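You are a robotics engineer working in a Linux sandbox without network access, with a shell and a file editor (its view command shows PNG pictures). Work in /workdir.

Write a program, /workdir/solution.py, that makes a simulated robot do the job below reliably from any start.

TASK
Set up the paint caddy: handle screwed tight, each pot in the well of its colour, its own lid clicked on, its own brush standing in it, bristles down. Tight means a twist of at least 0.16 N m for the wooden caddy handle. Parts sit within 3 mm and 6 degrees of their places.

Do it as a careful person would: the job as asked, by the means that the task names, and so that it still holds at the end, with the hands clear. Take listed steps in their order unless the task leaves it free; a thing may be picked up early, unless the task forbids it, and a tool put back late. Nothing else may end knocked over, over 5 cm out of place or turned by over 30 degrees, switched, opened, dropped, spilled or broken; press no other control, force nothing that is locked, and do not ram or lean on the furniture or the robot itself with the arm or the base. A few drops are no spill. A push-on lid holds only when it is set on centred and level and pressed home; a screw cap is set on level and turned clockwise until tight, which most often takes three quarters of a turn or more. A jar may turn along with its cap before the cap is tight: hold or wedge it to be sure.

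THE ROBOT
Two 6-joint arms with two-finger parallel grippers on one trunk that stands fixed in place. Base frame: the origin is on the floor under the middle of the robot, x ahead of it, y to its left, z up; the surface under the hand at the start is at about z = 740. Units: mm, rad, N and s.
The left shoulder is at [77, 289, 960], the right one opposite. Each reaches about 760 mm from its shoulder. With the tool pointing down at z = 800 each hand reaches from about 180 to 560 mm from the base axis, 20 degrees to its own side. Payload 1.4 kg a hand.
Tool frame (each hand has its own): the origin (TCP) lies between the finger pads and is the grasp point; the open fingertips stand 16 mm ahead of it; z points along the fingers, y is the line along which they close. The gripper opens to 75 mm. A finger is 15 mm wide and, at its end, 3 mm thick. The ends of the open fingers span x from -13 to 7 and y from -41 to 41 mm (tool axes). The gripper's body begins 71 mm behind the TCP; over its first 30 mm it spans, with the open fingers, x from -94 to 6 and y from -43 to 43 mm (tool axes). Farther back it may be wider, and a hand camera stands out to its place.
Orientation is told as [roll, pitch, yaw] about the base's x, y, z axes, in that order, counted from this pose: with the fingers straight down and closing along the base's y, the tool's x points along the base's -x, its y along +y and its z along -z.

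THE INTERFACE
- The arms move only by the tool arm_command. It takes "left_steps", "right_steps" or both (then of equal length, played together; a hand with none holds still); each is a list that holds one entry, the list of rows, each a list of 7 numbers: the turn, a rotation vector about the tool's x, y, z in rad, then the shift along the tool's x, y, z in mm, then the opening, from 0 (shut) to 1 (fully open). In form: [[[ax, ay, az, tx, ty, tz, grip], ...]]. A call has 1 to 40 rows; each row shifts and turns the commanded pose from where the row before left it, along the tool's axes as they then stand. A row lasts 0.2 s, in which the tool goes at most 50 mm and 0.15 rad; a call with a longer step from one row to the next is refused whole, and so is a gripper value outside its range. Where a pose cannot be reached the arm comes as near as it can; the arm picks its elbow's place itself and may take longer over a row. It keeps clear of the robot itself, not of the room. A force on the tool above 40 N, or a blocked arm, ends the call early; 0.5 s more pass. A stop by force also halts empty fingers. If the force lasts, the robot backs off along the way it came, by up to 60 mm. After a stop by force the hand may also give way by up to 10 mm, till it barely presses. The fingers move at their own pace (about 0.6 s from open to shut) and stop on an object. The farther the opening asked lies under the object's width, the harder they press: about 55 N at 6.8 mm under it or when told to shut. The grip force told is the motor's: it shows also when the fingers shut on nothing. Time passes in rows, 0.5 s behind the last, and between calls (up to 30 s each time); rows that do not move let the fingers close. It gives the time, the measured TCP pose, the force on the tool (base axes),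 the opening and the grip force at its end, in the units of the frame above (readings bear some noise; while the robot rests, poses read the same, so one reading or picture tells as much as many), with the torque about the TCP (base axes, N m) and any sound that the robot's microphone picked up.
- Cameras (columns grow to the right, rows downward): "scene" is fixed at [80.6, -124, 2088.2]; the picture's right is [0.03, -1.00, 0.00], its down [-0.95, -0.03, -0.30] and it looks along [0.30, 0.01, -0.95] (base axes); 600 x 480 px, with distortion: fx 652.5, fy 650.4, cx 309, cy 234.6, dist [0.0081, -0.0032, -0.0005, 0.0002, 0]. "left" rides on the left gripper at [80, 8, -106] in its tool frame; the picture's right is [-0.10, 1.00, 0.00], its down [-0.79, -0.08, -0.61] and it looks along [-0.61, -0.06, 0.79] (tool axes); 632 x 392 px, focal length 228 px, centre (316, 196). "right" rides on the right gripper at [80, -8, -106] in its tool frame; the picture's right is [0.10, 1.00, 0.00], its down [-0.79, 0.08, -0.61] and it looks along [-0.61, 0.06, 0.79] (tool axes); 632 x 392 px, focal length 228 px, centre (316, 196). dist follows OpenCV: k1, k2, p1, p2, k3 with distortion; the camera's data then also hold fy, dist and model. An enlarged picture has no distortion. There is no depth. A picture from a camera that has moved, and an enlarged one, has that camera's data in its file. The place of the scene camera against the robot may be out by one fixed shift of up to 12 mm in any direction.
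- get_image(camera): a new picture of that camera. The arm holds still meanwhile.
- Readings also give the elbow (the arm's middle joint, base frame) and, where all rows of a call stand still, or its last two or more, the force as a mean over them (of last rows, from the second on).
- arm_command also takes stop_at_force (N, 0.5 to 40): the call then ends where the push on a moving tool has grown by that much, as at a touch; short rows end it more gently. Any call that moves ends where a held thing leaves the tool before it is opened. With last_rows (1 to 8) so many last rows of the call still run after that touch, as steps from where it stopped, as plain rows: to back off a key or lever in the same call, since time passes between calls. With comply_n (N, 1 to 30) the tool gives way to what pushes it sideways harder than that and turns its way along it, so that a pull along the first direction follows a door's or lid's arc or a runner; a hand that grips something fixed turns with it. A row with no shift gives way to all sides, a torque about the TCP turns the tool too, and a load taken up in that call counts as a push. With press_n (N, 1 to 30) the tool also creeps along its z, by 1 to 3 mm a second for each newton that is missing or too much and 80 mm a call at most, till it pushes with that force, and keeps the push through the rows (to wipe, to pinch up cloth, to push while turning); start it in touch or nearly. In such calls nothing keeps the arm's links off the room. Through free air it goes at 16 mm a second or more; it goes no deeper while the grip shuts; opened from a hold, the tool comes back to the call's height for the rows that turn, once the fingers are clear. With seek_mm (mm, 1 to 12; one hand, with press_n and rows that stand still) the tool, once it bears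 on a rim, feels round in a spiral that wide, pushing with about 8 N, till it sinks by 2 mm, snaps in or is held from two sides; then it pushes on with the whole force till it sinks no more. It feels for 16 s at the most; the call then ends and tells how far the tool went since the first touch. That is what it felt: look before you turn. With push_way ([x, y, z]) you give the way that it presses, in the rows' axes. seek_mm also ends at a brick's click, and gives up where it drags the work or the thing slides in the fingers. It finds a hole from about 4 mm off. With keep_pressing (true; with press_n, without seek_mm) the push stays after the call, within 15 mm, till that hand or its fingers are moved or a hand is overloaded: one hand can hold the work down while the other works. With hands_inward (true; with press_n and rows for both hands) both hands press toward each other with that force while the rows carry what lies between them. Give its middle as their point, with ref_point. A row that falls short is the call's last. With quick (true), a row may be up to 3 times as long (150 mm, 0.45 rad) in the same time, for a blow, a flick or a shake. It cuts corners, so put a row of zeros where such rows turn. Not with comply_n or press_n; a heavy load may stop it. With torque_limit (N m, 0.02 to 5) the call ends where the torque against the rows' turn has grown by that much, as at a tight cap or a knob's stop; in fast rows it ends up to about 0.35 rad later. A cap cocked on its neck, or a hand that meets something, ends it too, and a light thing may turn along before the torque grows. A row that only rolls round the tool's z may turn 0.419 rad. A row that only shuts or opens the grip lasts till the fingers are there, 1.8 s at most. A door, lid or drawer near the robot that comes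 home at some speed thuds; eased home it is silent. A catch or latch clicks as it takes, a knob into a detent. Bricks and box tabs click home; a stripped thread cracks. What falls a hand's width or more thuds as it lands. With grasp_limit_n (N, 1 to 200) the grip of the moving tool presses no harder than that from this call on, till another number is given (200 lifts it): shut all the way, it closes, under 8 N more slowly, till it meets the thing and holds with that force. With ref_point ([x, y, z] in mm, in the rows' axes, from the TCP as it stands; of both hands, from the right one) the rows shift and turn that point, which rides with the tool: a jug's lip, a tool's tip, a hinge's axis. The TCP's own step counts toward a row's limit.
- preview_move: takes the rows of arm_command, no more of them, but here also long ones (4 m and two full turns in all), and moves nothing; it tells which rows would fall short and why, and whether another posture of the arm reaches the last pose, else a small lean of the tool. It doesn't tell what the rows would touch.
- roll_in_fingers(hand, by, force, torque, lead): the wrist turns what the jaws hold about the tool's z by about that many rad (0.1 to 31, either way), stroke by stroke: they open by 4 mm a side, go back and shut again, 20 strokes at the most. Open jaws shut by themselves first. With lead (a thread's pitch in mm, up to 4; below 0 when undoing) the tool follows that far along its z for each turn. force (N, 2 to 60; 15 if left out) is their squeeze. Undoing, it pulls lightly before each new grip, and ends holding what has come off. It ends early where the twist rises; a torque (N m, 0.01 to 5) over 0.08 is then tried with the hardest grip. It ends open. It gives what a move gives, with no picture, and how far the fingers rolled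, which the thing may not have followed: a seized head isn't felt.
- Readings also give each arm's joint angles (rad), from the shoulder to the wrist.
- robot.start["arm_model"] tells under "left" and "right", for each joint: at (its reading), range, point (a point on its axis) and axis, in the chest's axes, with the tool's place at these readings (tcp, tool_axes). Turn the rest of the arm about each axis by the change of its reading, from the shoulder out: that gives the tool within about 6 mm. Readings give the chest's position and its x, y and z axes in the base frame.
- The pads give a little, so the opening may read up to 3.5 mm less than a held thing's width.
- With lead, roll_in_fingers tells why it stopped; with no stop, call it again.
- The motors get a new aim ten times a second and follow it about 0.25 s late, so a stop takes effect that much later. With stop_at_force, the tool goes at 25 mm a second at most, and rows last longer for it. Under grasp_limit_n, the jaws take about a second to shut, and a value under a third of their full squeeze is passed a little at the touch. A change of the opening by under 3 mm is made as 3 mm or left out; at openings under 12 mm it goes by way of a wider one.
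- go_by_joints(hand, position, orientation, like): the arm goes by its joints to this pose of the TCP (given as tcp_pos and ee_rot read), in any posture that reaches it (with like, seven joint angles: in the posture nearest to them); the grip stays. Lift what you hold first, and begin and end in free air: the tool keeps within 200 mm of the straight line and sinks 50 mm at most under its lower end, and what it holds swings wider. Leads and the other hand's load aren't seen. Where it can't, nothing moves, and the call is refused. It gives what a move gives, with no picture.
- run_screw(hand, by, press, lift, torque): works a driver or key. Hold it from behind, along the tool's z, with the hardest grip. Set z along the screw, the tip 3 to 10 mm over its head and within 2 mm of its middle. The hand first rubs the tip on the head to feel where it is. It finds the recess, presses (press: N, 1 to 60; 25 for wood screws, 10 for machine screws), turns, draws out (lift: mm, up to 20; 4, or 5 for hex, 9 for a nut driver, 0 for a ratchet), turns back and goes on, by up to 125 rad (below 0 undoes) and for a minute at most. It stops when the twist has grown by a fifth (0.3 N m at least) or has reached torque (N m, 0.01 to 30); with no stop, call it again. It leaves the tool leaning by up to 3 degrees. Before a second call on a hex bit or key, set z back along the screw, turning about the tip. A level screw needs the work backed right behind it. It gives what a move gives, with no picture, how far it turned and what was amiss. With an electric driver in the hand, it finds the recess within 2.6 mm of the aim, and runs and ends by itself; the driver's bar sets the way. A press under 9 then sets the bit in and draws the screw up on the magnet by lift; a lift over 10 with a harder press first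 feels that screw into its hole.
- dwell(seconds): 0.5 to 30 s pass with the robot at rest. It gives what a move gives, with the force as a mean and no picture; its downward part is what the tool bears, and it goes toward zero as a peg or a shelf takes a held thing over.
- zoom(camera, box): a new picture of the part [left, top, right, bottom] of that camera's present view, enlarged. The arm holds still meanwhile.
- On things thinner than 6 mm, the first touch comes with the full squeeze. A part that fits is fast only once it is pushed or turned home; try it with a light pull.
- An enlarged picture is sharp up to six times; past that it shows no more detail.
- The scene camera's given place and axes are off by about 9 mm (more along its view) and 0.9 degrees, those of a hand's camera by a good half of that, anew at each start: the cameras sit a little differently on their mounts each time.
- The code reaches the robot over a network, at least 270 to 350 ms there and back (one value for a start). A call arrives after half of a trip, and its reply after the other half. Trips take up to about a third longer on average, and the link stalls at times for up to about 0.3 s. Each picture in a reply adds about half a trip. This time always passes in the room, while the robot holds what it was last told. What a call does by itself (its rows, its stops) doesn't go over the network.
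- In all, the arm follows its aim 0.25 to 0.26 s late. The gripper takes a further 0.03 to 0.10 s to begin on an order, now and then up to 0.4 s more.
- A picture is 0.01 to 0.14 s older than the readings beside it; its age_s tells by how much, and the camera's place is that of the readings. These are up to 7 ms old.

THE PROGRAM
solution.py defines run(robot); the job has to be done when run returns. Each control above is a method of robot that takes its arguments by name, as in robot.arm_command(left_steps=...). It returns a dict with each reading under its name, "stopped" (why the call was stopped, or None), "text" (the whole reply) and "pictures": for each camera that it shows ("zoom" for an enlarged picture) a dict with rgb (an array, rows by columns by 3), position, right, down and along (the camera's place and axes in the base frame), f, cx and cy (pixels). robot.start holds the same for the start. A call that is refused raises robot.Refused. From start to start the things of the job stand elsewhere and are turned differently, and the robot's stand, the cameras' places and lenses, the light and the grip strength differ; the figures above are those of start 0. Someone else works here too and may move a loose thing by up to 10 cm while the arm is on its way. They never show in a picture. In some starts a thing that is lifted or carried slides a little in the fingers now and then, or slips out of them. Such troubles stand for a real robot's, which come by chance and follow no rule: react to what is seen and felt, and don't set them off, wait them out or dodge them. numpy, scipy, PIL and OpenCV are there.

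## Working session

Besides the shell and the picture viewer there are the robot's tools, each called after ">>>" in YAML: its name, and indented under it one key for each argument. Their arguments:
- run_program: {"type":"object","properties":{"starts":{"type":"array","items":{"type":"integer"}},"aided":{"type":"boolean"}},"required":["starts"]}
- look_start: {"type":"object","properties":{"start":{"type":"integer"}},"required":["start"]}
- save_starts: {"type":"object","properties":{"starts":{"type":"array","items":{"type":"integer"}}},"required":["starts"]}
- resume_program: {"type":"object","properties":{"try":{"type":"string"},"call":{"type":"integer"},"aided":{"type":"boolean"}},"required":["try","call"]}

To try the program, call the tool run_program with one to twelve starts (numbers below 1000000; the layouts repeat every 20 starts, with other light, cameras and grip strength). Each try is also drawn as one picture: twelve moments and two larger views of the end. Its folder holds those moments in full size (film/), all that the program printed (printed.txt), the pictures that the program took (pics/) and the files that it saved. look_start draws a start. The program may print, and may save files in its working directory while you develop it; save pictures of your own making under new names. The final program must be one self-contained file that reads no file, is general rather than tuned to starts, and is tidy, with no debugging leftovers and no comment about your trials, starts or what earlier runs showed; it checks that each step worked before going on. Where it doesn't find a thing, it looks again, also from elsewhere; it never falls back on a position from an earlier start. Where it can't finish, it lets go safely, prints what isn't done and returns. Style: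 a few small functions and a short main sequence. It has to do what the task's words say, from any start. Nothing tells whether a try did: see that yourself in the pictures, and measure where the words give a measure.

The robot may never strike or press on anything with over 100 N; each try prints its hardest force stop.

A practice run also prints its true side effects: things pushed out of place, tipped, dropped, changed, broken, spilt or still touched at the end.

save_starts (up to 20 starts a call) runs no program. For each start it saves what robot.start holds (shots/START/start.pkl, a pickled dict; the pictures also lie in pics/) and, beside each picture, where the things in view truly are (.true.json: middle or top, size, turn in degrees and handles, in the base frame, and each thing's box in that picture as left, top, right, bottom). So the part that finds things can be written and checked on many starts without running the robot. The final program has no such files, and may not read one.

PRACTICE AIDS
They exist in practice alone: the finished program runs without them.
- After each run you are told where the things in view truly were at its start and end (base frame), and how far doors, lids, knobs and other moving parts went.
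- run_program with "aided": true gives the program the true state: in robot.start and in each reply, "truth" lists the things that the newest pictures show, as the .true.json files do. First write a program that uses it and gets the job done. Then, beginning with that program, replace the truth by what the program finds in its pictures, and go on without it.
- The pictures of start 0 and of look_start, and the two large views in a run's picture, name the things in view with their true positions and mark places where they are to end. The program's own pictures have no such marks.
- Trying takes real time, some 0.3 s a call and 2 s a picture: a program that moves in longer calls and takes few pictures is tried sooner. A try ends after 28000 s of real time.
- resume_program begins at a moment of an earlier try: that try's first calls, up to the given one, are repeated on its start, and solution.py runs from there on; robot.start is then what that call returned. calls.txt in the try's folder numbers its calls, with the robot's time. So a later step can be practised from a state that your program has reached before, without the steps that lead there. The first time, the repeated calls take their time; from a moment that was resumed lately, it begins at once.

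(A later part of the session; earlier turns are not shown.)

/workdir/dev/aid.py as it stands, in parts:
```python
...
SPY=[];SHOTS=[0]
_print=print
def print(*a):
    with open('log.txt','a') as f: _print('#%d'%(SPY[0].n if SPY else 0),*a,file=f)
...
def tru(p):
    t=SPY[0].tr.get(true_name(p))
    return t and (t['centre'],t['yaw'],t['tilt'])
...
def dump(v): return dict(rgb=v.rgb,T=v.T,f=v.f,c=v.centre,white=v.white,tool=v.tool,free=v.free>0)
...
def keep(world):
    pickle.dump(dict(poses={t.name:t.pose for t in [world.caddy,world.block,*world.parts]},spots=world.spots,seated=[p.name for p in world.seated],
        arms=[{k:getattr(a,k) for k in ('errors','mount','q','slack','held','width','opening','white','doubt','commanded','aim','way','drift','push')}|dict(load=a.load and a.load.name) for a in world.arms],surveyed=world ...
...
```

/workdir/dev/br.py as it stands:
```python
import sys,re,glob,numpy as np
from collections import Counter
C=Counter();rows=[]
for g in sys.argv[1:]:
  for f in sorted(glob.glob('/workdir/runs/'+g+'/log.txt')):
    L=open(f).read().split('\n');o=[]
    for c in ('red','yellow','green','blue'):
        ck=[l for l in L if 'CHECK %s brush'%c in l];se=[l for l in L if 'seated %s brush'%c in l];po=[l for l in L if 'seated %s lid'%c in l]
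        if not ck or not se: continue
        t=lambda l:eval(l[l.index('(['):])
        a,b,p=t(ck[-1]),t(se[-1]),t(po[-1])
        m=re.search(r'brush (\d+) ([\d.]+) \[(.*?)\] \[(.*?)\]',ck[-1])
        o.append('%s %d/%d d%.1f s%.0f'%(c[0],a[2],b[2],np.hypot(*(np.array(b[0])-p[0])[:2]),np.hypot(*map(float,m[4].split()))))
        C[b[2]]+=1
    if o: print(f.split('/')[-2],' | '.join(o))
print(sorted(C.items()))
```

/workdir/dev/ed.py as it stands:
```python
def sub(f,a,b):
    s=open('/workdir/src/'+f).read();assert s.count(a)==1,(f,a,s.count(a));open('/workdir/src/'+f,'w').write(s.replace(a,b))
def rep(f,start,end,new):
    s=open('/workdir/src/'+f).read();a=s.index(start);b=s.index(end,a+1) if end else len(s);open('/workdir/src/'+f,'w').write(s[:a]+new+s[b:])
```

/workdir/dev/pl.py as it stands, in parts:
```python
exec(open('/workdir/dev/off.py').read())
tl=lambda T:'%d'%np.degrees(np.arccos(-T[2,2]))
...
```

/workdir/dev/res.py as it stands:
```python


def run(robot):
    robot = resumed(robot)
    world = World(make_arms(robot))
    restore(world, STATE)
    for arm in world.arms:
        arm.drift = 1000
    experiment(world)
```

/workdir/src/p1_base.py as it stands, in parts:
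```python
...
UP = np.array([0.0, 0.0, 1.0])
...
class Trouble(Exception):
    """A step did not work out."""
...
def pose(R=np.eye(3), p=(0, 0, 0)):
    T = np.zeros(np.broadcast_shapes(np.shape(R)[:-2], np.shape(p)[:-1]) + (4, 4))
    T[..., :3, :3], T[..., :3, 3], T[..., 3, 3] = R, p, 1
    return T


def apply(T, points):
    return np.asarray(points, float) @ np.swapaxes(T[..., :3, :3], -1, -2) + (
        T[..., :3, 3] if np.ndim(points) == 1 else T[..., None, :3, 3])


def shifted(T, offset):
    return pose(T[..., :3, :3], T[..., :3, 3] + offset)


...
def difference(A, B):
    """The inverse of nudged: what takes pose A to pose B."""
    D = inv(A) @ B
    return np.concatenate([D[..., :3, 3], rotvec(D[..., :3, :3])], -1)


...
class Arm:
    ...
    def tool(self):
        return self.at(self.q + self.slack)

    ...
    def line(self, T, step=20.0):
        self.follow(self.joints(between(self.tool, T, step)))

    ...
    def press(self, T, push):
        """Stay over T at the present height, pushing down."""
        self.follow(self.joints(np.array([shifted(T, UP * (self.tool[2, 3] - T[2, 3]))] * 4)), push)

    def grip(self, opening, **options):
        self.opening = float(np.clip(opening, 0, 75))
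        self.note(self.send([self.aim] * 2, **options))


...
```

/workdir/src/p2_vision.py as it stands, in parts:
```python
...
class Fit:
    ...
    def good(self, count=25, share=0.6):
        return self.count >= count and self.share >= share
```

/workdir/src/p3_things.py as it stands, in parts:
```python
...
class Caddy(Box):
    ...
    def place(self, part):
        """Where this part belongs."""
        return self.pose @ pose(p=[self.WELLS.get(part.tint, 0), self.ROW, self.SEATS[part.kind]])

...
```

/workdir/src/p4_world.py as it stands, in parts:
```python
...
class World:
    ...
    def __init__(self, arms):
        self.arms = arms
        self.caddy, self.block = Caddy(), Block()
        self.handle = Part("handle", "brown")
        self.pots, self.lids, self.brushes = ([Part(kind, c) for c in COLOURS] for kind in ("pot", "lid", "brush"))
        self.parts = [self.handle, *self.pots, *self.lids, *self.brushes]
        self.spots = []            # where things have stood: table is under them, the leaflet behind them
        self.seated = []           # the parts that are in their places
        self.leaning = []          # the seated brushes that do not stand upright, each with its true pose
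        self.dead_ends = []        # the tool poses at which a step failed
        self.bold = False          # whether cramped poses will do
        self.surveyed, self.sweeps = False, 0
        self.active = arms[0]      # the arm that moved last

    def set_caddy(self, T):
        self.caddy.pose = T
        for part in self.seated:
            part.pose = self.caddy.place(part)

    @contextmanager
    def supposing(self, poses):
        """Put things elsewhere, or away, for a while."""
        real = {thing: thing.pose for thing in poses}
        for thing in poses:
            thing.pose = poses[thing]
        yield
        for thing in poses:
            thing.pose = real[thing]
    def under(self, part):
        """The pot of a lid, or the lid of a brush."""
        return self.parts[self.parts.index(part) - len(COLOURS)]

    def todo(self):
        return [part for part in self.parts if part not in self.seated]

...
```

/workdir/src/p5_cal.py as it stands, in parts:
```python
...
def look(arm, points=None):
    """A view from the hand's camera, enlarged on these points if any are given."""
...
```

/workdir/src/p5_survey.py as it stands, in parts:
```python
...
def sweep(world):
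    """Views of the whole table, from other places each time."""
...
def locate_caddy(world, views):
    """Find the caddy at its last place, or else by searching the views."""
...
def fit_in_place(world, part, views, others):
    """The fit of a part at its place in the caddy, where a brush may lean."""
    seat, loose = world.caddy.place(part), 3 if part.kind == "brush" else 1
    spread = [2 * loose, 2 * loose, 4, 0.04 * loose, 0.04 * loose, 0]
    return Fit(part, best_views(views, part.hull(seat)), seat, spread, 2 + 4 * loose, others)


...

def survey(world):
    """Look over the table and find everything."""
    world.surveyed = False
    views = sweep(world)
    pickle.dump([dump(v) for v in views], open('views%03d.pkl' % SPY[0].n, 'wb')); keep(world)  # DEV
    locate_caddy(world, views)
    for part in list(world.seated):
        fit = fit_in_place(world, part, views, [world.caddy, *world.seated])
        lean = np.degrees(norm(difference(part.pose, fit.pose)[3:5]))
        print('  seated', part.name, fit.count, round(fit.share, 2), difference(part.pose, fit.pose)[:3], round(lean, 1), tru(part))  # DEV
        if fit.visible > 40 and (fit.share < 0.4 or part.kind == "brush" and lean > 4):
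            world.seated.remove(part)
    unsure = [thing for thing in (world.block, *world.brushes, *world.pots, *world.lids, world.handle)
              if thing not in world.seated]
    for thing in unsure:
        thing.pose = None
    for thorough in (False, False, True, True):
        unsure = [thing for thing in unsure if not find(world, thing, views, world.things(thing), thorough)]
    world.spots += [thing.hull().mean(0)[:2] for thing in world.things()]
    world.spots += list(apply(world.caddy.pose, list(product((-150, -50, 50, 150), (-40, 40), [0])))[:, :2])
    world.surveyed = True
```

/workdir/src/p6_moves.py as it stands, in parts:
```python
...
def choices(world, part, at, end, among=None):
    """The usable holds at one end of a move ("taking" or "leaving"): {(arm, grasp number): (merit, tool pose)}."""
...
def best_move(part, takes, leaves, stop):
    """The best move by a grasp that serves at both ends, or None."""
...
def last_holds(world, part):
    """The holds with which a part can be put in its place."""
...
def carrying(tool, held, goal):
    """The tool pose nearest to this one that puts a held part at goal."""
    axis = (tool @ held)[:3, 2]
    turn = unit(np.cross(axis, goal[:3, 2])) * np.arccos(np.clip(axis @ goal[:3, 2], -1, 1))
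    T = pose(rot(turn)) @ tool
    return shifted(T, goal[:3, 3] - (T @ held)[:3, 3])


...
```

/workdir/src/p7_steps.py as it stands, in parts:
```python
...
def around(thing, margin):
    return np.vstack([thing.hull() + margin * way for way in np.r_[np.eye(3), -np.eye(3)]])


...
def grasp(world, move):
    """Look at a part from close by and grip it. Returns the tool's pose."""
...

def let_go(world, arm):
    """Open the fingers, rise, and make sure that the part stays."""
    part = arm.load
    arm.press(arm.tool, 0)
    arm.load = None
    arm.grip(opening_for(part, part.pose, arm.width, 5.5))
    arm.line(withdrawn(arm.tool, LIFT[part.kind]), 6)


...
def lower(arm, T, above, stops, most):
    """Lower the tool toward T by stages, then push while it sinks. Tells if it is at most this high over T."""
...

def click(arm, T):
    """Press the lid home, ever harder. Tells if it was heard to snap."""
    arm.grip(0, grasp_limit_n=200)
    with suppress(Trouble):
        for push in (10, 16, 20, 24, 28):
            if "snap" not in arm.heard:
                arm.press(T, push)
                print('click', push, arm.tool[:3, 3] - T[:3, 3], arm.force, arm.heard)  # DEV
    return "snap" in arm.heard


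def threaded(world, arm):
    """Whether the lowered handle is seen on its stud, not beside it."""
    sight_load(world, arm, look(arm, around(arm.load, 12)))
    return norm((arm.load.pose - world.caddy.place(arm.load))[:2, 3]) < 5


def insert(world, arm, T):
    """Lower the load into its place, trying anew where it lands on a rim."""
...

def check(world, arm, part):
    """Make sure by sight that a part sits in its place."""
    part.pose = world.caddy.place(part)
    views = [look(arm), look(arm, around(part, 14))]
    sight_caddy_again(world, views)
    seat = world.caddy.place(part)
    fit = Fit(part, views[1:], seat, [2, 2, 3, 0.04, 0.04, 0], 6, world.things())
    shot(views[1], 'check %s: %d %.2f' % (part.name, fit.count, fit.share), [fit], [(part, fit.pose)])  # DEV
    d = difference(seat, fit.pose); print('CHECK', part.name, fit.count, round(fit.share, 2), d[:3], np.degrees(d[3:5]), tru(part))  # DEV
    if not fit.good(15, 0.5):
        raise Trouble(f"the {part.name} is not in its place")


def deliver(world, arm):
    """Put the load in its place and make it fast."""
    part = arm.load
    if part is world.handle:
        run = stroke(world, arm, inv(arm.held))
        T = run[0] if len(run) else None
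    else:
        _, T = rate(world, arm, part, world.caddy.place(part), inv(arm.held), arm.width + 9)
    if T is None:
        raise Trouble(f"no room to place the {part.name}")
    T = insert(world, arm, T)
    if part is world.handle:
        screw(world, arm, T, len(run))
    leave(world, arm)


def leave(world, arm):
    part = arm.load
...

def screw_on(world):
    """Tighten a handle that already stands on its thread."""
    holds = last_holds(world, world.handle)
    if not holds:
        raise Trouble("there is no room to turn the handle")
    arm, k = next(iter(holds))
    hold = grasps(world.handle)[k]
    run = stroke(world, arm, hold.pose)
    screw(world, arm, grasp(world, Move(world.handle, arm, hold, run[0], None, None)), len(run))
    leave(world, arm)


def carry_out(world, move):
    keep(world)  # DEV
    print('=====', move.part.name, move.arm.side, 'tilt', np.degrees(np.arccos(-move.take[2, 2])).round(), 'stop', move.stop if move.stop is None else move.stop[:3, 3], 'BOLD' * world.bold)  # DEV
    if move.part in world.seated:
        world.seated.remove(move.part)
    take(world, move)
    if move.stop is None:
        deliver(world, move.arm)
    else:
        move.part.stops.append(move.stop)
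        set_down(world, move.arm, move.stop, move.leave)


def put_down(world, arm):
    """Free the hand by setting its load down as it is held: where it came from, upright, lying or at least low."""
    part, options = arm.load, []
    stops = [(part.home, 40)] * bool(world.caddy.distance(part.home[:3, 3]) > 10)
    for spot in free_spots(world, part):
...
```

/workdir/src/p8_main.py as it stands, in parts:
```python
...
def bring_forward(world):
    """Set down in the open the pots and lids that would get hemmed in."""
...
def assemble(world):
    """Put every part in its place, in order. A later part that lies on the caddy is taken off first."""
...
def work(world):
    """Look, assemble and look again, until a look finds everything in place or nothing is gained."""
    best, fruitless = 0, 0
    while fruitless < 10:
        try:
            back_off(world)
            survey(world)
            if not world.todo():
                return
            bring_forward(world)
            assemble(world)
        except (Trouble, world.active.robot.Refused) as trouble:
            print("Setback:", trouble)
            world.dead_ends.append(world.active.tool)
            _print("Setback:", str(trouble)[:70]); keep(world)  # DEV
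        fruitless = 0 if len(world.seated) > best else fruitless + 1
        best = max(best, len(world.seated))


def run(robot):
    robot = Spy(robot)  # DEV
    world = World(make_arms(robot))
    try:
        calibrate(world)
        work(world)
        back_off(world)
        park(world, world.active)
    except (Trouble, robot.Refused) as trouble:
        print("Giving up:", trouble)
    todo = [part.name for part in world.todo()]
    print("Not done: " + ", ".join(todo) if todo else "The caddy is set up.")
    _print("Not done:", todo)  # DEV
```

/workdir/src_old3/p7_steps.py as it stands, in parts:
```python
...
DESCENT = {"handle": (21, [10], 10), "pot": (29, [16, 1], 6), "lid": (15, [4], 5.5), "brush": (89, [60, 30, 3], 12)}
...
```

```bash
cd /workdir; cat > /tmp/e.py <<'EOF'
import sys;sys.path.insert(0,'/workdir/dev')
from ed import *
sub('p4_world.py','''        self.leaning = []          # the seated brushes that do not stand upright, each with its true pose
''','''        self.leaning = {}          # the brushes that lean in their places, with their poses
''')
rep('p5_survey.py','def survey(world):','    unsure = [thing for thing in (world.block','''def review(world, views):
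    """Strike off the parts that have left their places. Note the brushes that are in theirs, and if they lean."""
    world.leaning = {}
    for part in world.parts:
        if part not in world.seated and (part.kind != "brush" or world.under(part) not in world.seated):
            continue
        seat, fit = world.caddy.place(part), fit_in_place(world, part, views, [world.caddy, *world.seated])
        off = difference(seat, fit.pose)
        print('  seated', part.name, fit.count, round(fit.share, 2), off[:3], round(np.degrees(norm(off[3:5])), 1), tru(part))  # DEV
        if part in world.seated and fit.visible > 40 and fit.share < 0.4:
            world.seated.remove(part)
        elif part.kind == "brush" and fit.good(60, 0.7):
            world.seat(part)
            if off[2] > 5 or np.degrees(norm(off[3:5])) > min(3 + part.straightened, 5.5):
                world.leaning[part] = fit.pose


def survey(world):
    """Look over the table and find everything."""
    world.surveyed = False
    views = sweep(world)
    pickle.dump([dump(v) for v in views], open('views%03d.pkl' % SPY[0].n, 'wb')); keep(world)  # DEV
    locate_caddy(world, views)
    review(world, views)
''')
sub('p4_world.py','''    @contextmanager''','''    def seat(self, part):
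        self.seated += [part] * (part not in self.seated)
        part.pose = self.caddy.place(part)

    @contextmanager''')
sub('p7_steps.py','''def let_go(world, arm):
    """Open the fingers, rise, and make sure that the part stays."""
    part = arm.load
    arm.press(arm.tool, 0)
''','''def let_go(arm, part):
    """Stop pushing, open the fingers and rise."""
    arm.press(arm.tool, 0)
''')
sub('p7_steps.py','''    let_go(world, arm)
    standing''','''    let_go(arm, part)
    standing''')
rep('p7_steps.py','def click(arm, T):','def threaded','''def click(arm, T):
    """Press the lid home, ever harder. Tells if it was heard to snap, now or before."""
    lid, arm.heard = arm.load, ""
    arm.grip(0, grasp_limit_n=200)
    with suppress(Trouble):
        for push in (10, 16, 20, 24, 28):
            if "snap" not in arm.heard:
                arm.press(T, push)
                print('click', push, arm.tool[:3, 3] - T[:3, 3], arm.force, arm.heard)  # DEV
    lid.snapped |= "snap" in arm.heard
    if not lid.snapped and not arm.load:
        raise Trouble(f"the {lid.name} slipped from the fingers")
    return lid.snapped


''')
sub('p7_steps.py','''    lid, arm.heard = arm.load, ""
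''','''    lid = arm.load
''')
rep('p7_steps.py','def check(world, arm, part):','    views = [look(arm), look(arm, around(part, 14))]','''def leave(world, arm, part):
    """Let go of a part, and make sure by sight that it sits in its place."""
    world.seat(part)
    let_go(arm, part)
    part.pose = world.caddy.place(part)
''')
rep('p7_steps.py','''    leave(world, arm)


def leave(world, arm):''','def screw_on','''    leave(world, arm, part)


''')
sub('p7_steps.py','''None, None)), len(run))
    leave(world, arm)
''','''None, None)), len(run))
    leave(world, arm, world.handle)


def straighten(world, brush):
    """Stand a leaning brush upright by turning it about the point where it passes through its lid."""
    keep(world)  # DEV
    print('===== straighten', brush.name)  # DEV
    brush.pose, world.bold = world.leaning[brush], True
    brush.straightened += 1
    move = best_move(brush, choices(world, brush, brush.pose, "taking"), last_holds(world, brush), None)
    if not move:
        raise Trouble(f"there is no room to straighten the {brush.name}")
    arm = move.arm
    grasp(world, move)
    goal = pose(p=[*apply(brush.pose, UP * 50)[:2], world.caddy.place(brush)[2, 3]])
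    T = carrying(arm.tool, arm.held, goal)
    arm.line(shifted(T, UP * 4), 2)
    lower(arm, T, 4, [0], DESCENT["brush"][2])
    leave(world, arm, brush)
''')
sub('p8_main.py','''            if not world.todo():
                return
            bring_forward(world)
            assemble(world)
''','''            if world.todo():
                bring_forward(world)
                assemble(world)
            elif world.leaning:
                for brush in world.leaning:
                    straighten(world, brush)
            else:
                return
''')
sub('p8_main.py','''    todo = [part.name for part in world.todo()]''','''    todo = [part.name for part in [*world.todo(), *world.leaning]]''')
EOF
python3 /tmp/e.py; sed -n '/^def leave/,/^def carry_out/p' src/p7_steps.py; cat dev/build.sh dev/final.sh; grep -n "844\|845" runs/047_start141/calls.txt | head -5
```

```text
def leave(world, arm, part):
    """Let go of a part, and make sure by sight that it sits in its place."""
    world.seat(part)
    let_go(arm, part)
    part.pose = world.caddy.place(part)
    views = [look(arm), look(arm, around(part, 14))]
    sight_caddy_again(world, views)
    seat = world.caddy.place(part)
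    fit = Fit(part, views[1:], seat, [2, 2, 3, 0.04, 0.04, 0], 6, world.things())
    shot(views[1], 'check %s: %d %.2f' % (part.name, fit.count, fit.share), [fit], [(part, fit.pose)])  # DEV
    d = difference(seat, fit.pose); print('CHECK', part.name, fit.count, round(fit.share, 2), d[:3], np.degrees(d[3:5]), tru(part))  # DEV
    if not fit.good(15, 0.5):
        raise Trouble(f"the {part.name} is not in its place")


def deliver(world, arm):
    """Put the load in its place and make it fast."""
    part = arm.load
    if part is world.handle:
        run = stroke(world, arm, inv(arm.held))
        T = run[0] if len(run) else None
    else:
        _, T = rate(world, arm, part, world.caddy.place(part), inv(arm.held), arm.width + 9)
    if T is None:
        raise Trouble(f"no room to place the {part.name}")
    T = insert(world, arm, T)
    if part is world.handle:
        screw(world, arm, T, len(run))
    leave(world, arm, part)


def screw_on(world):
    """Tighten a handle that already stands on its thread."""
    holds = last_holds(world, world.handle)
    if not holds:
        raise Trouble("there is no room to turn the handle")
    arm, k = next(iter(holds))
    hold = grasps(world.handle)[k]
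    run = stroke(world, arm, hold.pose)
    screw(world, arm, grasp(world, Move(world.handle, arm, hold, run[0], None, None)), len(run))
    leave(world, arm, world.handle)


def straighten(world, brush):
    """Stand a leaning brush upright by turning it about the point where it passes through its lid."""
    keep(world)  # DEV
    print('===== straighten', brush.name)  # DEV
    brush.pose, world.bold = world.leaning[brush], True
    brush.straightened += 1
    move = best_move(brush, choices(world, brush, brush.pose, "taking"), last_holds(world, brush), None)
    if not move:
        raise Trouble(f"there is no room to straighten the {brush.name}")
    arm = move.arm
    grasp(world, move)
    goal = pose(p=[*apply(brush.pose, UP * 50)[:2], world.caddy.place(brush)[2, 3]])
    T = carrying(arm.tool, arm.held, goal)
    arm.line(shifted(T, UP * 4), 2)
    lower(arm, T, 4, [0], DESCENT["brush"][2])
    leave(world, arm, brush)


def carry_out(world, move):
#!/bin/bash
cd /workdir/src; cat p[0-9]_*.py "$@" > ../solution.py; python3 -m py_compile ../solution.py
#!/bin/bash
cd /workdir/src; cat p[0-9]_*.py | grep -v '# DEV' > ../solution.py; python3 -m py_compile ../solution.py
357:357 844.1 s arm_command
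844:844 1836.2 s arm_command
845:845 1858.0 s arm_command
1282:1282 2844.1 s get_image
```

```bash
cd /workdir; cat > /tmp/x.py <<'EOF'
STATE='/workdir/runs/047_start141/w844.pkl'
def experiment(world):
    work(world)
    _print("Not done:", [p.name for p in world.todo()], [p.name for p in world.leaning])
EOF
dev/build.sh ../dev/aid.py ../dev/res.py /tmp/x.py
```

```text
(no output)
```

>>> resume_program:
  try: "047_start141"
  call: 844
  aided: true

```text
start 141: the program ran to its end; ended at 2106 s after 126 calls; force stops 0; side effects: none; picture: runs/048_start141/film.png
truly, at the start (base frame, mm): paint caddy middle [441.0, 6.0, 764.0], turned -89.0 degrees; red paint pot middle [553.0, 100.0, 771.0], turned -47.0 degrees; red chubby brush middle [403.0, -336.0, 822.0], turned -58.0 degrees; yellow paint pot middle [648.0, 276.0, 771.0], turned -115.0 degrees; yellow chubby brush middle [428.0, -375.0, 822.0], turned -58.0 degrees; green paint pot middle [587.0, -15.0, 771.0], turned -4.0 degrees; green chubby brush middle [453.0, -413.0, 822.0], turned -58.0 degrees; blue paint pot middle [486.0, 324.0, 771.0], turned -165.0 degrees; blue chubby brush middle [379.0, -297.0, 822.0], turned -58.0 degrees; wooden caddy handle middle [570.0, -130.0, 757.0], turned 40.0 degrees; red funnel lid middle [301.0, -74.0, 751.0], turned -91.0 degrees; yellow funnel lid middle [321.0, 132.0, 751.0], turned 152.0 degrees; green funnel lid middle [545.0, -286.0, 751.0], turned -156.0 degrees; blue funnel lid middle [317.0, 19.0, 751.0], turned -53.0 degrees; brush block middle [416.0, -355.0, 764.0], turned -58.0 degrees
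truly, at the end (base frame, mm): paint caddy middle [440.0, 6.0, 764.0], turned -89.0 degrees; red paint pot middle [445.0, 144.0, 779.0], turned -50.0 degrees; red chubby brush middle [445.0, 143.0, 827.0], turned -32.0 degrees; yellow paint pot middle [445.0, 67.0, 779.0], turned 178.0 degrees; yellow chubby brush middle [445.0, 67.0, 826.0], turned 9.0 degrees; green paint pot middle [447.0, -56.0, 779.0], turned 38.0 degrees; green chubby brush middle [448.0, -56.0, 826.0], turned -2.0 degrees; blue paint pot middle [448.0, -132.0, 779.0], turned 158.0 degrees; blue chubby brush middle [448.0, -132.0, 826.0], turned -33.0 degrees; wooden caddy handle middle [446.0, 6.0, 827.0], turned -117.0 degrees; red funnel lid middle [445.0, 144.0, 811.0], turned -57.0 degrees; yellow funnel lid middle [445.0, 67.0, 811.0], turned 104.0 degrees; green funnel lid middle [447.0, -56.0, 811.0], turned -78.0 degrees; blue funnel lid middle [448.0, -132.0, 811.0], turned -84.0 degrees; brush block middle [416.0, -355.0, 764.0], turned -58.0 degrees
Not done: [] []
```

```bash
cd /workdir; grep -v "seated .* \(pot\|lid\)" runs/048_start141/log.txt | cut -c1-200
```

```text
#47   seated brown handle 693 0.91 [-0.   0.8 -0.1] 0.8 ([446.0, 6.0, 827.0], -117.0, 0)
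#47   seated red brush 368 0.98 [-11.6   2.7   1.1] 11.0 ([443.0, 140.0, 826.0], -32.0, 11)
#47   seated yellow brush 358 0.94 [ 1.  -1.5  0.7] 0.1 ([445.0, 67.0, 826.0], 9.0, 0)
#47   seated green brush 391 0.98 [ 2.4 -2.9  1.4] 3.7 ([448.0, -55.0, 827.0], -3.0, 4)
#47   seated blue brush 362 0.96 [ 2.3 -1.8  0.7] 0.7 ([448.0, -132.0, 826.0], -33.0, 0)
#47   found brush block [ 400.5 -364.9  788. ] 1.0 ([416.0, -355.0, 764.0], -58.0, 0) 630 0.97 
#47 ===== straighten red brush
#49 see red brush 83 1.0 [-3.9 -0.6  1.5] [434.5 134.3 826.6] ([443.0, 140.0, 826.0], -32.0, 11)
#51 see red brush 82 0.99 [-0.7 -0.2 -0. ] [434.3 134.7 826.6] ([443.0, 140.0, 826.0], -32.0, 11)
#53 at [ 0.6 -0.4  1.4] [ 0.  -0.3  0.4]
#54 width 14.2
#56 down 0 [-1.  -0.2  0.7] [-0.  -0.   0.6]
#57 press [-0.7 -0.3 -0.9] [-1.9  0.4  2.4]
#62 caddy 308 0.96 [ 0.2 -0.7  1.4] [430.3  -3.3 772.7] -90.0 ([440.0, 6.0, 764.0], -89.0, 0)
#62 CHECK red brush 85 0.98 [-1.5  1.7  3.7] [ 1.4 -1.3] ([445.0, 143.0, 827.0], -32.0, 1)
#62 ===== straighten green brush
#66 see green brush 83 0.98 [ 3.3 -2.7  1.1] [435.5 -67.3 826.8] ([448.0, -55.0, 827.0], -3.0, 4)
#68 see green brush 82 0.99 [-0.7  0.3  1.5] [436.2 -66.1 828.3] ([448.0, -55.0, 827.0], -3.0, 4)
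#70 at [1.1 0.  0.7] [0.1 0.  0.7]
#71 width 14.1
#73 down 0 [0.4 0.2 0.7] [0.1 0.6 0.7]
#74 press [-0.8 -0.6 -0.4] [1.5 1.5 2.5]
#79 caddy 186 0.91 [0.3 0.9 0.4] [431.2  -3.5 773.1] -90.1 ([440.0, 6.0, 764.0], -89.0, 0)
#79 CHECK green brush 83 1.0 [ 1.3 -1.1  2.1] [0.1 0. ] ([448.0, -56.0, 826.0], -2.0, 0)
#126   seated brown handle 697 0.93 [-0.5  0.9 -0.3] 0.6 ([446.0, 6.0, 827.0], -117.0, 0)
#126   seated red brush 369 0.99 [-0.4  0.7  0.7] 0.5 ([445.0, 143.0, 827.0], -32.0, 1)
#126   seated yellow brush 393 0.95 [ 0.2 -2.2  1.3] 0.6 ([445.0, 67.0, 826.0], 9.0, 0)
#126   seated green brush 398 0.97 [ 0.1 -0.3  1. ] 0.2 ([448.0, -56.0, 826.0], -2.0, 0)
#126   seated blue brush 387 0.97 [ 1.6 -1.2  0.6] 0.4 ([448.0, -132.0, 826.0], -33.0, 0)
#126   found brush block [ 400.5 -364.8  788. ] 1.0 ([416.0, -355.0, 764.0], -58.0, 0) 602 0.97 
```

```bash
cd /workdir; dev/build.sh ../dev/aid.py; free -g | head -2; df -h /workdir | tail -1
```

```text
               total        used        free      shared  buff/cache   available
Mem:               3           0           3           0           0           3
/dev/vda        252G   14G   68G  18% /
```

>>> run_program:
  starts: [149,150,151,152,153,154,155,156]
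  aided: true

```text
start 149: the program ran to its end; ended at 1591 s after 773 calls; force stops 0; side effects: none; picture: runs/049_start149/film.png
truly, at the start (base frame, mm): paint caddy middle [485.0, 33.0, 764.0], turned -77.0 degrees; red paint pot middle [418.0, 415.0, 771.0], turned -170.0 degrees; red chubby brush middle [663.0, -209.0, 822.0], turned -83.0 degrees; yellow paint pot middle [420.0, 270.0, 771.0], turned -57.0 degrees; yellow chubby brush middle [669.0, -255.0, 822.0], turned -83.0 degrees; green paint pot middle [659.0, 25.0, 771.0], turned 113.0 degrees; green chubby brush middle [674.0, -301.0, 822.0], turned -83.0 degrees; blue paint pot middle [598.0, 411.0, 771.0], turned -49.0 degrees; blue chubby brush middle [658.0, -164.0, 822.0], turned -83.0 degrees; wooden caddy handle middle [488.0, -211.0, 757.0], turned -165.0 degrees; red funnel lid middle [328.0, -190.0, 751.0], turned 65.0 degrees; yellow funnel lid middle [572.0, 270.0, 751.0], turned -67.0 degrees; green funnel lid middle [378.0, -303.0, 751.0], turned -86.0 degrees; blue funnel lid middle [323.0, 288.0, 751.0], turned 41.0 degrees
truly, at the end (base frame, mm): paint caddy middle [485.0, 35.0, 764.0], turned -77.0 degrees; red paint pot middle [461.0, 171.0, 779.0], turned 141.0 degrees; red chubby brush middle [461.0, 171.0, 826.0], turned -53.0 degrees; yellow paint pot middle [477.0, 96.0, 779.0], turned -111.0 degrees; yellow chubby brush middle [477.0, 95.0, 827.0], turned -21.0 degrees; green paint pot middle [503.0, -24.0, 779.0], turned -171.0 degrees; green chubby brush middle [505.0, -23.0, 827.0], turned -52.0 degrees; blue paint pot middle [520.0, -98.0, 779.0], turned -109.0 degrees; blue chubby brush middle [519.0, -98.0, 827.0], turned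 -70.0 degrees; wooden caddy handle middle [491.0, 37.0, 827.0], turned -43.0 degrees; red funnel lid middle [461.0, 171.0, 811.0], turned 108.0 degrees; yellow funnel lid middle [477.0, 96.0, 811.0], turned -103.0 degrees; green funnel lid middle [503.0, -24.0, 811.0], turned 11.0 degrees; blue funnel lid middle [520.0, -98.0, 811.0], turned -47.0 degrees
Setback: the green lid is not where it was
Not done: []

start 150: the program ran to its end; ended at 1502 s after 721 calls; force stops 0; side effects: none; picture: runs/049_start150/film.png
truly, at the start (base frame, mm): paint caddy middle [463.0, 111.0, 764.0], turned -85.0 degrees; red paint pot middle [494.0, 467.0, 771.0], turned -97.0 degrees; red chubby brush middle [498.0, -217.0, 822.0], turned -98.0 degrees; yellow paint pot middle [681.0, 420.0, 771.0], turned 130.0 degrees; yellow chubby brush middle [491.0, -263.0, 822.0], turned -98.0 degrees; green paint pot middle [349.0, 215.0, 771.0], turned -180.0 degrees; green chubby brush middle [485.0, -308.0, 822.0], turned -98.0 degrees; blue paint pot middle [587.0, 85.0, 771.0], turned -84.0 degrees; blue chubby brush middle [504.0, -172.0, 822.0], turned -98.0 degrees; wooden caddy handle middle [609.0, -238.0, 757.0], turned -35.0 degrees; red funnel lid middle [596.0, -32.0, 751.0], turned 135.0 degrees; yellow funnel lid middle [330.0, 329.0, 751.0], turned 63.0 degrees; green funnel lid middle [331.0, 107.0, 751.0], turned -112.0 degrees; blue funnel lid middle [597.0, 297.0, 751.0], turned -67.0 degrees; brush block middle [495.0, -240.0, 764.0], turned -98.0 degrees
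truly, at the end (base frame, mm): paint caddy middle [463.0, 111.0, 764.0], turned -85.0 degrees; red paint pot middle [455.0, 247.0, 779.0], turned -131.0 degrees; red chubby brush middle [456.0, 248.0, 826.0], turned -39.0 degrees; yellow paint pot middle [462.0, 173.0, 779.0], turned 61.0 degrees; yellow chubby brush middle [462.0, 174.0, 826.0], turned -39.0 degrees; green paint pot middle [474.0, 50.0, 779.0], turned 145.0 degrees; green chubby brush middle [474.0, 49.0, 826.0], turned -56.0 degrees; blue paint pot middle [482.0, -25.0, 779.0], turned -104.0 degrees; blue chubby brush middle [481.0, -25.0, 826.0], turned -80.0 degrees; wooden caddy handle middle [469.0, 111.0, 827.0], turned -148.0 degrees; red funnel lid middle [455.0, 247.0, 811.0], turned -166.0 degrees; yellow funnel lid middle [462.0, 173.0, 811.0], turned -18.0 degrees; green funnel lid middle [474.0, 50.0, 811.0], turned -113.0 degrees; blue funnel lid middle [482.0, -25.0, 811.0], turned -80.0 degrees
Not done: []

start 151: the program ran to its end; ended at 1656 s after 805 calls; force stops 0; side effects: none; picture: runs/049_start151/film.png
truly, at the start (base frame, mm): paint caddy middle [450.0, 32.0, 764.0], turned -103.0 degrees; red paint pot middle [421.0, 338.0, 771.0], turned 103.0 degrees; red chubby brush middle [426.0, -340.0, 822.0], turned -62.0 degrees; yellow paint pot middle [270.0, 314.0, 771.0], turned 16.0 degrees; yellow chubby brush middle [448.0, -380.0, 822.0], turned -62.0 degrees; green paint pot middle [585.0, 75.0, 771.0], turned -70.0 degrees; green chubby brush middle [470.0, -420.0, 822.0], turned -62.0 degrees; blue paint pot middle [559.0, 331.0, 771.0], turned 106.0 degrees; blue chubby brush middle [404.0, -299.0, 822.0], turned -62.0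 degrees; wooden caddy handle middle [597.0, -190.0, 757.0], turned -75.0 degrees; red funnel lid middle [604.0, -76.0, 751.0], turned -127.0 degrees; yellow funnel lid middle [282.0, -63.0, 751.0], turned 165.0 degrees; green funnel lid middle [314.0, -187.0, 751.0], turned 106.0 degrees; blue funnel lid middle [309.0, 66.0, 751.0], turned 20.0 degrees; brush block middle [437.0, -360.0, 764.0], turned -62.0 degrees
truly, at the end (base frame, mm): paint caddy middle [450.0, 32.0, 764.0], turned -104.0 degrees; red paint pot middle [487.0, 164.0, 779.0], turned 77.0 degrees; red chubby brush middle [487.0, 163.0, 826.0], turned -45.0 degrees; yellow paint pot middle [470.0, 90.0, 779.0], turned -1.0 degrees; yellow chubby brush middle [472.0, 90.0, 826.0], turned -3.0 degrees; green paint pot middle [441.0, -31.0, 779.0], turned -77.0 degrees; green chubby brush middle [441.0, -32.0, 826.0], turned -5.0 degrees; blue paint pot middle [424.0, -103.0, 779.0], turned 38.0 degrees; blue chubby brush middle [424.0, -104.0, 826.0], turned -34.0 degrees; wooden caddy handle middle [456.0, 30.0, 827.0], turned -62.0 degrees; red funnel lid middle [487.0, 164.0, 811.0], turned -86.0 degrees; yellow funnel lid middle [470.0, 90.0, 811.0], turned -100.0 degrees; green funnel lid middle [441.0, -31.0, 811.0], turned 147.0 degrees; blue funnel lid middle [424.0, -103.0, 811.0], turned -8.0 degrees; brush block middle [437.0, -360.0, 764.0], turned -62.0 degrees
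Not done: []

start 152: the program ran to its end; ended at 1598 s after 759 calls; force stops 0; side effects: none; picture: runs/049_start152/film.png
truly, at the start (base frame, mm): paint caddy middle [530.0, 0.0, 764.0], turned -90.0 degrees; red paint pot middle [512.0, 400.0, 771.0], turned 93.0 degrees; red chubby brush middle [518.0, -344.0, 822.0], turned -119.0 degrees; yellow paint pot middle [409.0, 218.0, 771.0], turned 1.0 degrees; yellow chubby brush middle [495.0, -384.0, 822.0], turned -119.0 degrees; green paint pot middle [639.0, 170.0, 771.0], turned -163.0 degrees; green chubby brush middle [473.0, -424.0, 822.0], turned -119.0 degrees; blue paint pot middle [634.0, 16.0, 771.0], turned 148.0 degrees; blue chubby brush middle [540.0, -303.0, 822.0], turned -119.0 degrees; wooden caddy handle middle [419.0, 66.0, 757.0], turned -93.0 degrees; red funnel lid middle [421.0, -59.0, 751.0], turned 40.0 degrees; yellow funnel lid middle [502.0, 272.0, 751.0], turned -170.0 degrees; green funnel lid middle [397.0, -168.0, 751.0], turned 16.0 degrees; blue funnel lid middle [320.0, 109.0, 751.0], turned -132.0 degrees; brush block middle [507.0, -364.0, 764.0], turned -119.0 degrees
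truly, at the end (base frame, mm): paint caddy middle [529.0, 0.0, 764.0], turned -90.0 degrees; red chubby brush middle [536.0, 136.0, 826.0], turned -53.0 degrees; yellow paint pot middle [535.0, 62.0, 779.0], turned -66.0 degrees; yellow chubby brush middle [534.0, 62.0, 827.0], turned -29.0 degrees; green paint pot middle [536.0, -62.0, 779.0], turned -83.0 degrees; green chubby brush middle [535.0, -62.0, 827.0], turned -77.0 degrees; blue paint pot middle [536.0, -137.0, 779.0], turned -138.0 degrees; blue chubby brush middle [535.0, -137.0, 826.0], turned -101.0 degrees; wooden caddy handle middle [535.0, 0.0, 827.0], turned 140.0 degrees; red funnel lid middle [535.0, 136.0, 811.0], turned 58.0 degrees; yellow funnel lid middle [535.0, 62.0, 811.0], turned 128.0 degrees; green funnel lid middle [536.0, -62.0, 811.0], turned 59.0 degrees; blue funnel lid middle [536.0, -137.0, 811.0], turned -169.0 degrees; brush block middle [506.0, -364.0, 764.0], turned -119.0 degrees
Setback: a part slipped from the fingers
Not done: []

start 153: the program ran to its end; ended at 1825 s after 873 calls; force stops 0; side effects: none; picture: runs/049_start153/film.png
truly, at the start (base frame, mm): paint caddy middle [527.0, 79.0, 764.0], turned 122.0 degrees; red paint pot middle [279.0, 277.0, 771.0], turned -134.0 degrees; red chubby brush middle [546.0, -226.0, 822.0], turned -69.0 degrees; yellow paint pot middle [531.0, 411.0, 771.0], turned -8.0 degrees; yellow chubby brush middle [563.0, -270.0, 822.0], turned -69.0 degrees; green paint pot middle [654.0, 371.0, 771.0], turned -8.0 degrees; green chubby brush middle [579.0, -313.0, 822.0], turned -69.0 degrees; blue paint pot middle [336.0, 157.0, 771.0], turned -32.0 degrees; blue chubby brush middle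 [530.0, -183.0, 822.0], turned -69.0 degrees; wooden caddy handle middle [440.0, -153.0, 757.0], turned -111.0 degrees; red funnel lid middle [347.0, -237.0, 751.0], turned -159.0 degrees; yellow funnel lid middle [331.0, 397.0, 751.0], turned 131.0 degrees; green funnel lid middle [290.0, -112.0, 751.0], turned 116.0 degrees; blue funnel lid middle [313.0, 8.0, 751.0], turned -170.0 degrees; brush block middle [555.0, -248.0, 764.0], turned -69.0 degrees
truly, at the end (base frame, mm): paint caddy middle [527.0, 78.0, 764.0], turned 122.0 degrees; red paint pot middle [594.0, -42.0, 779.0], turned -176.0 degrees; red chubby brush middle [593.0, -41.0, 826.0], turned -55.0 degrees; yellow paint pot middle [555.0, 22.0, 779.0], turned 98.0 degrees; yellow chubby brush middle [555.0, 22.0, 826.0], turned -30.0 degrees; green paint pot middle [489.0, 128.0, 779.0], turned -51.0 degrees; green chubby brush middle [490.0, 128.0, 826.0], turned -16.0 degrees; blue paint pot middle [450.0, 191.0, 779.0], turned -78.0 degrees; blue chubby brush middle [449.0, 191.0, 826.0], turned -34.0 degrees; wooden caddy handle middle [522.0, 75.0, 827.0], turned -15.0 degrees; red funnel lid middle [594.0, -42.0, 811.0], turned -176.0 degrees; yellow funnel lid middle [555.0, 22.0, 811.0], turned 55.0 degrees; green funnel lid middle [489.0, 128.0, 811.0], turned 121.0 degrees; blue funnel lid middle [450.0, 191.0, 811.0], turned -103.0 degrees
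Setback: a part slipped from the fingers
Setback: the blue pot is not where it was
Not done: []

start 154: the program ran to its end; ended at 1903 s after 910 calls; force stops 0; side effects: none; picture: runs/049_start154/film.png
truly, at the start (base frame, mm): paint caddy middle [430.0, 250.0, 764.0], turned -90.0 degrees; red paint pot middle [460.0, 508.0, 771.0], turned 3.0 degrees; red chubby brush middle [505.0, -41.0, 822.0], turned -58.0 degrees; yellow paint pot middle [574.0, 389.0, 771.0], turned 138.0 degrees; yellow chubby brush middle [529.0, -80.0, 822.0], turned -58.0 degrees; green paint pot middle [590.0, 672.0, 771.0], turned 2.0 degrees; green chubby brush middle [554.0, -119.0, 822.0], turned -58.0 degrees; blue paint pot middle [326.0, 155.0, 771.0], turned -77.0 degrees; blue chubby brush middle [480.0, -2.0, 822.0], turned -58.0 degrees; wooden caddy handle middle [363.0, -219.0, 757.0], turned 74.0 degrees; red funnel lid middle [587.0, 276.0, 751.0], turned 102.0 degrees; yellow funnel lid middle [230.0, 372.0, 751.0], turned -78.0 degrees; green funnel lid middle [367.0, -24.0, 751.0], turned -164.0 degrees; blue funnel lid middle [269.0, 249.0, 751.0], turned 119.0 degrees
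truly, at the end (base frame, mm): paint caddy middle [430.0, 249.0, 764.0], turned -90.0 degrees; red paint pot middle [437.0, 386.0, 779.0], turned -5.0 degrees; red chubby brush middle [436.0, 385.0, 827.0], turned -10.0 degrees; yellow paint pot middle [437.0, 311.0, 779.0], turned 66.0 degrees; yellow chubby brush middle [438.0, 311.0, 827.0], turned -16.0 degrees; green paint pot middle [437.0, 188.0, 779.0], turned 32.0 degrees; green chubby brush middle [437.0, 187.0, 826.0], turned -29.0 degrees; blue paint pot middle [436.0, 112.0, 779.0], turned -98.0 degrees; blue chubby brush middle [436.0, 113.0, 826.0], turned -44.0 degrees; wooden caddy handle middle [436.0, 249.0, 827.0], turned -27.0 degrees; red funnel lid middle [437.0, 386.0, 811.0], turned 161.0 degrees; yellow funnel lid middle [437.0, 311.0, 811.0], turned -133.0 degrees; green funnel lid middle [437.0, 188.0, 811.0], turned -150.0 degrees; blue funnel lid middle [436.0, 112.0, 811.0], turned 172.0 degrees
Setback: the green pot is not where it was
Setback: a part slipped from the fingers
Not done: []

start 155: the program ran to its end; ended at 1739 s after 821 calls; force stops 0; side effects: none; picture: runs/049_start155/film.png
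truly, at the start (base frame, mm): paint caddy middle [430.0, 150.0, 764.0], turned -90.0 degrees; red paint pot middle [357.0, 497.0, 771.0], turned 9.0 degrees; red chubby brush middle [531.0, -158.0, 822.0], turned -128.0 degrees; yellow paint pot middle [321.0, 203.0, 771.0], turned 174.0 degrees; yellow chubby brush middle [503.0, -195.0, 822.0], turned -128.0 degrees; green paint pot middle [440.0, 408.0, 771.0], turned -53.0 degrees; green chubby brush middle [475.0, -231.0, 822.0], turned -128.0 degrees; blue paint pot middle [528.0, 169.0, 771.0], turned -39.0 degrees; blue chubby brush middle [559.0, -122.0, 822.0], turned -128.0 degrees; wooden caddy handle middle [316.0, 93.0, 757.0], turned -129.0 degrees; red funnel lid middle [364.0, -127.0, 751.0], turned -102.0 degrees; yellow funnel lid middle [332.0, 391.0, 751.0], turned 18.0 degrees; green funnel lid middle [532.0, 34.0, 751.0], turned -23.0 degrees; blue funnel lid middle [230.0, 252.0, 751.0], turned -58.0 degrees; brush block middle [517.0, -176.0, 764.0], turned -128.0 degrees; leaflet middle [694.0, 172.0, 873.0], turned -93.0 degrees
truly, at the end (base frame, mm): paint caddy middle [430.0, 150.0, 764.0], turned -90.0 degrees; red paint pot middle [436.0, 287.0, 779.0], turned -27.0 degrees; red chubby brush middle [437.0, 287.0, 826.0], turned -98.0 degrees; yellow paint pot middle [437.0, 212.0, 779.0], turned -99.0 degrees; yellow chubby brush middle [438.0, 211.0, 827.0], turned -105.0 degrees; green paint pot middle [437.0, 88.0, 779.0], turned -114.0 degrees; green chubby brush middle [438.0, 89.0, 826.0], turned -85.0 degrees; blue paint pot middle [435.0, 13.0, 779.0], turned -64.0 degrees; blue chubby brush middle [436.0, 12.0, 826.0], turned -110.0 degrees; wooden caddy handle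 middle [436.0, 150.0, 827.0], turned 93.0 degrees; red funnel lid middle [436.0, 287.0, 811.0], turned -53.0 degrees; yellow funnel lid middle [437.0, 212.0, 811.0], turned -83.0 degrees; green funnel lid middle [437.0, 88.0, 811.0], turned 1.0 degrees; blue funnel lid middle [435.0, 13.0, 811.0], turned -148.0 degrees
Setback: a part slipped from the fingers
Not done: []

start 156: the program ran to its end; ended at 1883 s after 882 calls; force stops 0; side effects: none; picture: runs/049_start156/film.png
truly, at the start (base frame, mm): paint caddy middle [495.0, 94.0, 764.0], turned -94.0 degrees; red paint pot middle [296.0, 167.0, 771.0], turned 150.0 degrees; red chubby brush middle [494.0, -200.0, 822.0], turned -83.0 degrees; yellow paint pot middle [449.0, 339.0, 771.0], turned -69.0 degrees; yellow chubby brush middle [500.0, -245.0, 822.0], turned -83.0 degrees; green paint pot middle [571.0, 333.0, 771.0], turned -52.0 degrees; green chubby brush middle [506.0, -291.0, 822.0], turned -83.0 degrees; blue paint pot middle [434.0, 498.0, 771.0], turned -175.0 degrees; blue chubby brush middle [489.0, -154.0, 822.0], turned -83.0 degrees; wooden caddy handle middle [643.0, -219.0, 757.0], turned -54.0 degrees; red funnel lid middle [611.0, 239.0, 751.0], turned -98.0 degrees; yellow funnel lid middle [385.0, 73.0, 751.0], turned -30.0 degrees; green funnel lid middle [318.0, -214.0, 751.0], turned 162.0 degrees; blue funnel lid middle [619.0, 31.0, 751.0], turned 55.0 degrees; brush block middle [497.0, -222.0, 764.0], turned -83.0 degrees
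truly, at the end (base frame, mm): paint caddy middle [497.0, 92.0, 764.0], turned -94.0 degrees; red paint pot middle [512.0, 229.0, 779.0], turned 178.0 degrees; red chubby brush middle [513.0, 228.0, 827.0], turned -45.0 degrees; yellow paint pot middle [506.0, 153.0, 779.0], turned 12.0 degrees; yellow chubby brush middle [506.0, 154.0, 827.0], turned -57.0 degrees; green paint pot middle [499.0, 30.0, 779.0], turned -14.0 degrees; green chubby brush middle [499.0, 31.0, 826.0], turned -44.0 degrees; blue paint pot middle [493.0, -45.0, 779.0], turned 110.0 degrees; blue chubby brush middle [492.0, -44.0, 826.0], turned -75.0 degrees; wooden caddy handle middle [503.0, 92.0, 827.0], turned -125.0 degrees; red funnel lid middle [512.0, 229.0, 811.0], turned -90.0 degrees; yellow funnel lid middle [506.0, 153.0, 811.0], turned -62.0 degrees; green funnel lid middle [499.0, 30.0, 811.0], turned -178.0 degrees; blue funnel lid middle [493.0, -45.0, 811.0], turned 4.0 degrees
Setback: a part slipped from the fingers
Setback: the yellow pot is not where it was
Not done: []
```

```bash
cd /workdir; python3 dev/br.py '049*'; grep -h "straighten" runs/049*/log.txt; python3 dev/hi.py handle '049*' | tail -30; for r in runs/049*; do echo $r $(grep -c stray $r/log.txt) $(grep -h "nudge" $r/log.txt | cut -c1-160); done
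```

```text
049_start149 r 0/0 d0.0 s0 | y 0/0 d1.0 s2 | g 3/3 d2.2 s1 | b 1/1 d1.0 s1
049_start150 r 0/0 d1.4 s0 | y 0/0 d1.0 s1 | g 0/0 d1.0 s1 | b 0/0 d1.0 s1
049_start151 r 0/0 d1.0 s1 | y 0/0 d2.0 s0 | g 0/0 d1.0 s0 | b 0/0 d1.0 s0
049_start152 r 0/0 d1.0 s1 | y 2/1 d1.0 s1 | g 1/1 d1.0 s1 | b 0/0 d1.0 s0
049_start153 r 0/0 d1.4 s2 | y 0/0 d0.0 s1 | g 0/0 d1.0 s0 | b 0/0 d1.0 s1
049_start154 r 1/1 d1.4 s1 | y 1/1 d1.0 s0 | g 0/0 d1.0 s1 | b 0/0 d1.0 s0
049_start155 r 0/0 d1.0 s1 | y 1/1 d1.4 s1 | g 0/0 d1.4 s0 | b 0/0 d1.4 s1
049_start156 r 1/1 d1.4 s0 | y 1/0 d1.0 s1 | g 0/0 d1.0 s0 | b 0/0 d1.4 s0
[(0, 24), (1, 7), (3, 1)]
#742 ===== straighten yellow brush
#811 ===== straighten green brush
#848 ===== straighten yellow brush
#758 ===== straighten green brush
#818 ===== straighten red brush
9 in 1.0 first 1.0
all bias [-0.77 -0.  ] [ 0.31  0.51] err tool [-0.36  0.62] [ 0.36  0.57] err arm [-0.7   0.05] down arm [-1.14  0.11] [ 0.76  0.23] stray arm [-0.87  0.1 ] [ 0.82  0.53]
in bias [-0.77 -0.  ] [ 0.31  0.51] err tool [-0.36  0.62] [ 0.36  0.57] err arm [-0.7   0.05] down arm [-1.14  0.11] [ 0.76  0.23] stray arm [-0.87  0.1 ] [ 0.82  0.53]
out bias [ nan  nan] [ nan  nan] err tool [ nan  nan] [ nan  nan] err arm [ nan  nan] down arm [ nan  nan] [ nan  nan] stray arm [ nan  nan] [ nan  nan]
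corr stray/down 0.6540408638977512 -0.16413195094152475 [ 0.61 -0.61] [-0.07  0.12]
runs/049_start149 13 #361 nudge [ 5. 15. 25. -29. -28. -33. -31. -36.] 0.36
runs/049_start150 15 #330 nudge [ 7. 15. 24. -30. -35.] 0.35
runs/049_start151 15 #349 nudge [ 22. -29. -27. -34. -35.] 0.35
runs/049_start152 14 #399 nudge [ 7. 3. 18. 16. 30. -33. -59.] 0.59
runs/049_start153 13 #335 nudge [ 7. 10. 29. -27. -32. -34. -34. -47.] 0.47
runs/049_start154 13 #340 nudge [ 9. 20. -24. -26. -30. -33. -32. -33. -63.] 0.63
runs/049_start155 13 #397 nudge [ 7. 15. 30. -28. -36.] 0.36
runs/049_start156 13 #413 nudge [ 7. 13. 29. -30. -33. -53.] 0.53/workdir/dev/hi.py:31: RuntimeWarning: Mean of empty slice.
  for nm,s in (('all',ok|True),('in',ok),('out',~ok)): print(nm,'bias',r[s,1:3].mean(0),r[s,1:3].std(0),'err tool',r[s,3:5].mean(0),r[s,3:5].std(0),'err arm',r[s,5:7].mean(0),'down arm',r[s,7:9].mean(0),r[s,7:9].std(0),'stray arm',r[s,9:11].mean(0),r[s,9:11].std(0))
numpy/_core/_methods.py:136: RuntimeWarning: invalid value encountered in divide
  ret = um.true_divide(
numpy/_core/_methods.py:222: RuntimeWarning: Degrees of freedom <= 0 for slice
  ret = _var(a, axis=axis, dtype=dtype, out=out, ddof=ddof,
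numpy/_core/_methods.py:180: RuntimeWarning: invalid value encountered in divide
  arrmean = um.true_divide(arrmean, div, out=arrmean,
numpy/_core/_methods.py:211: RuntimeWarning: invalid value encountered in divide
  ret = um.true_divide(
```

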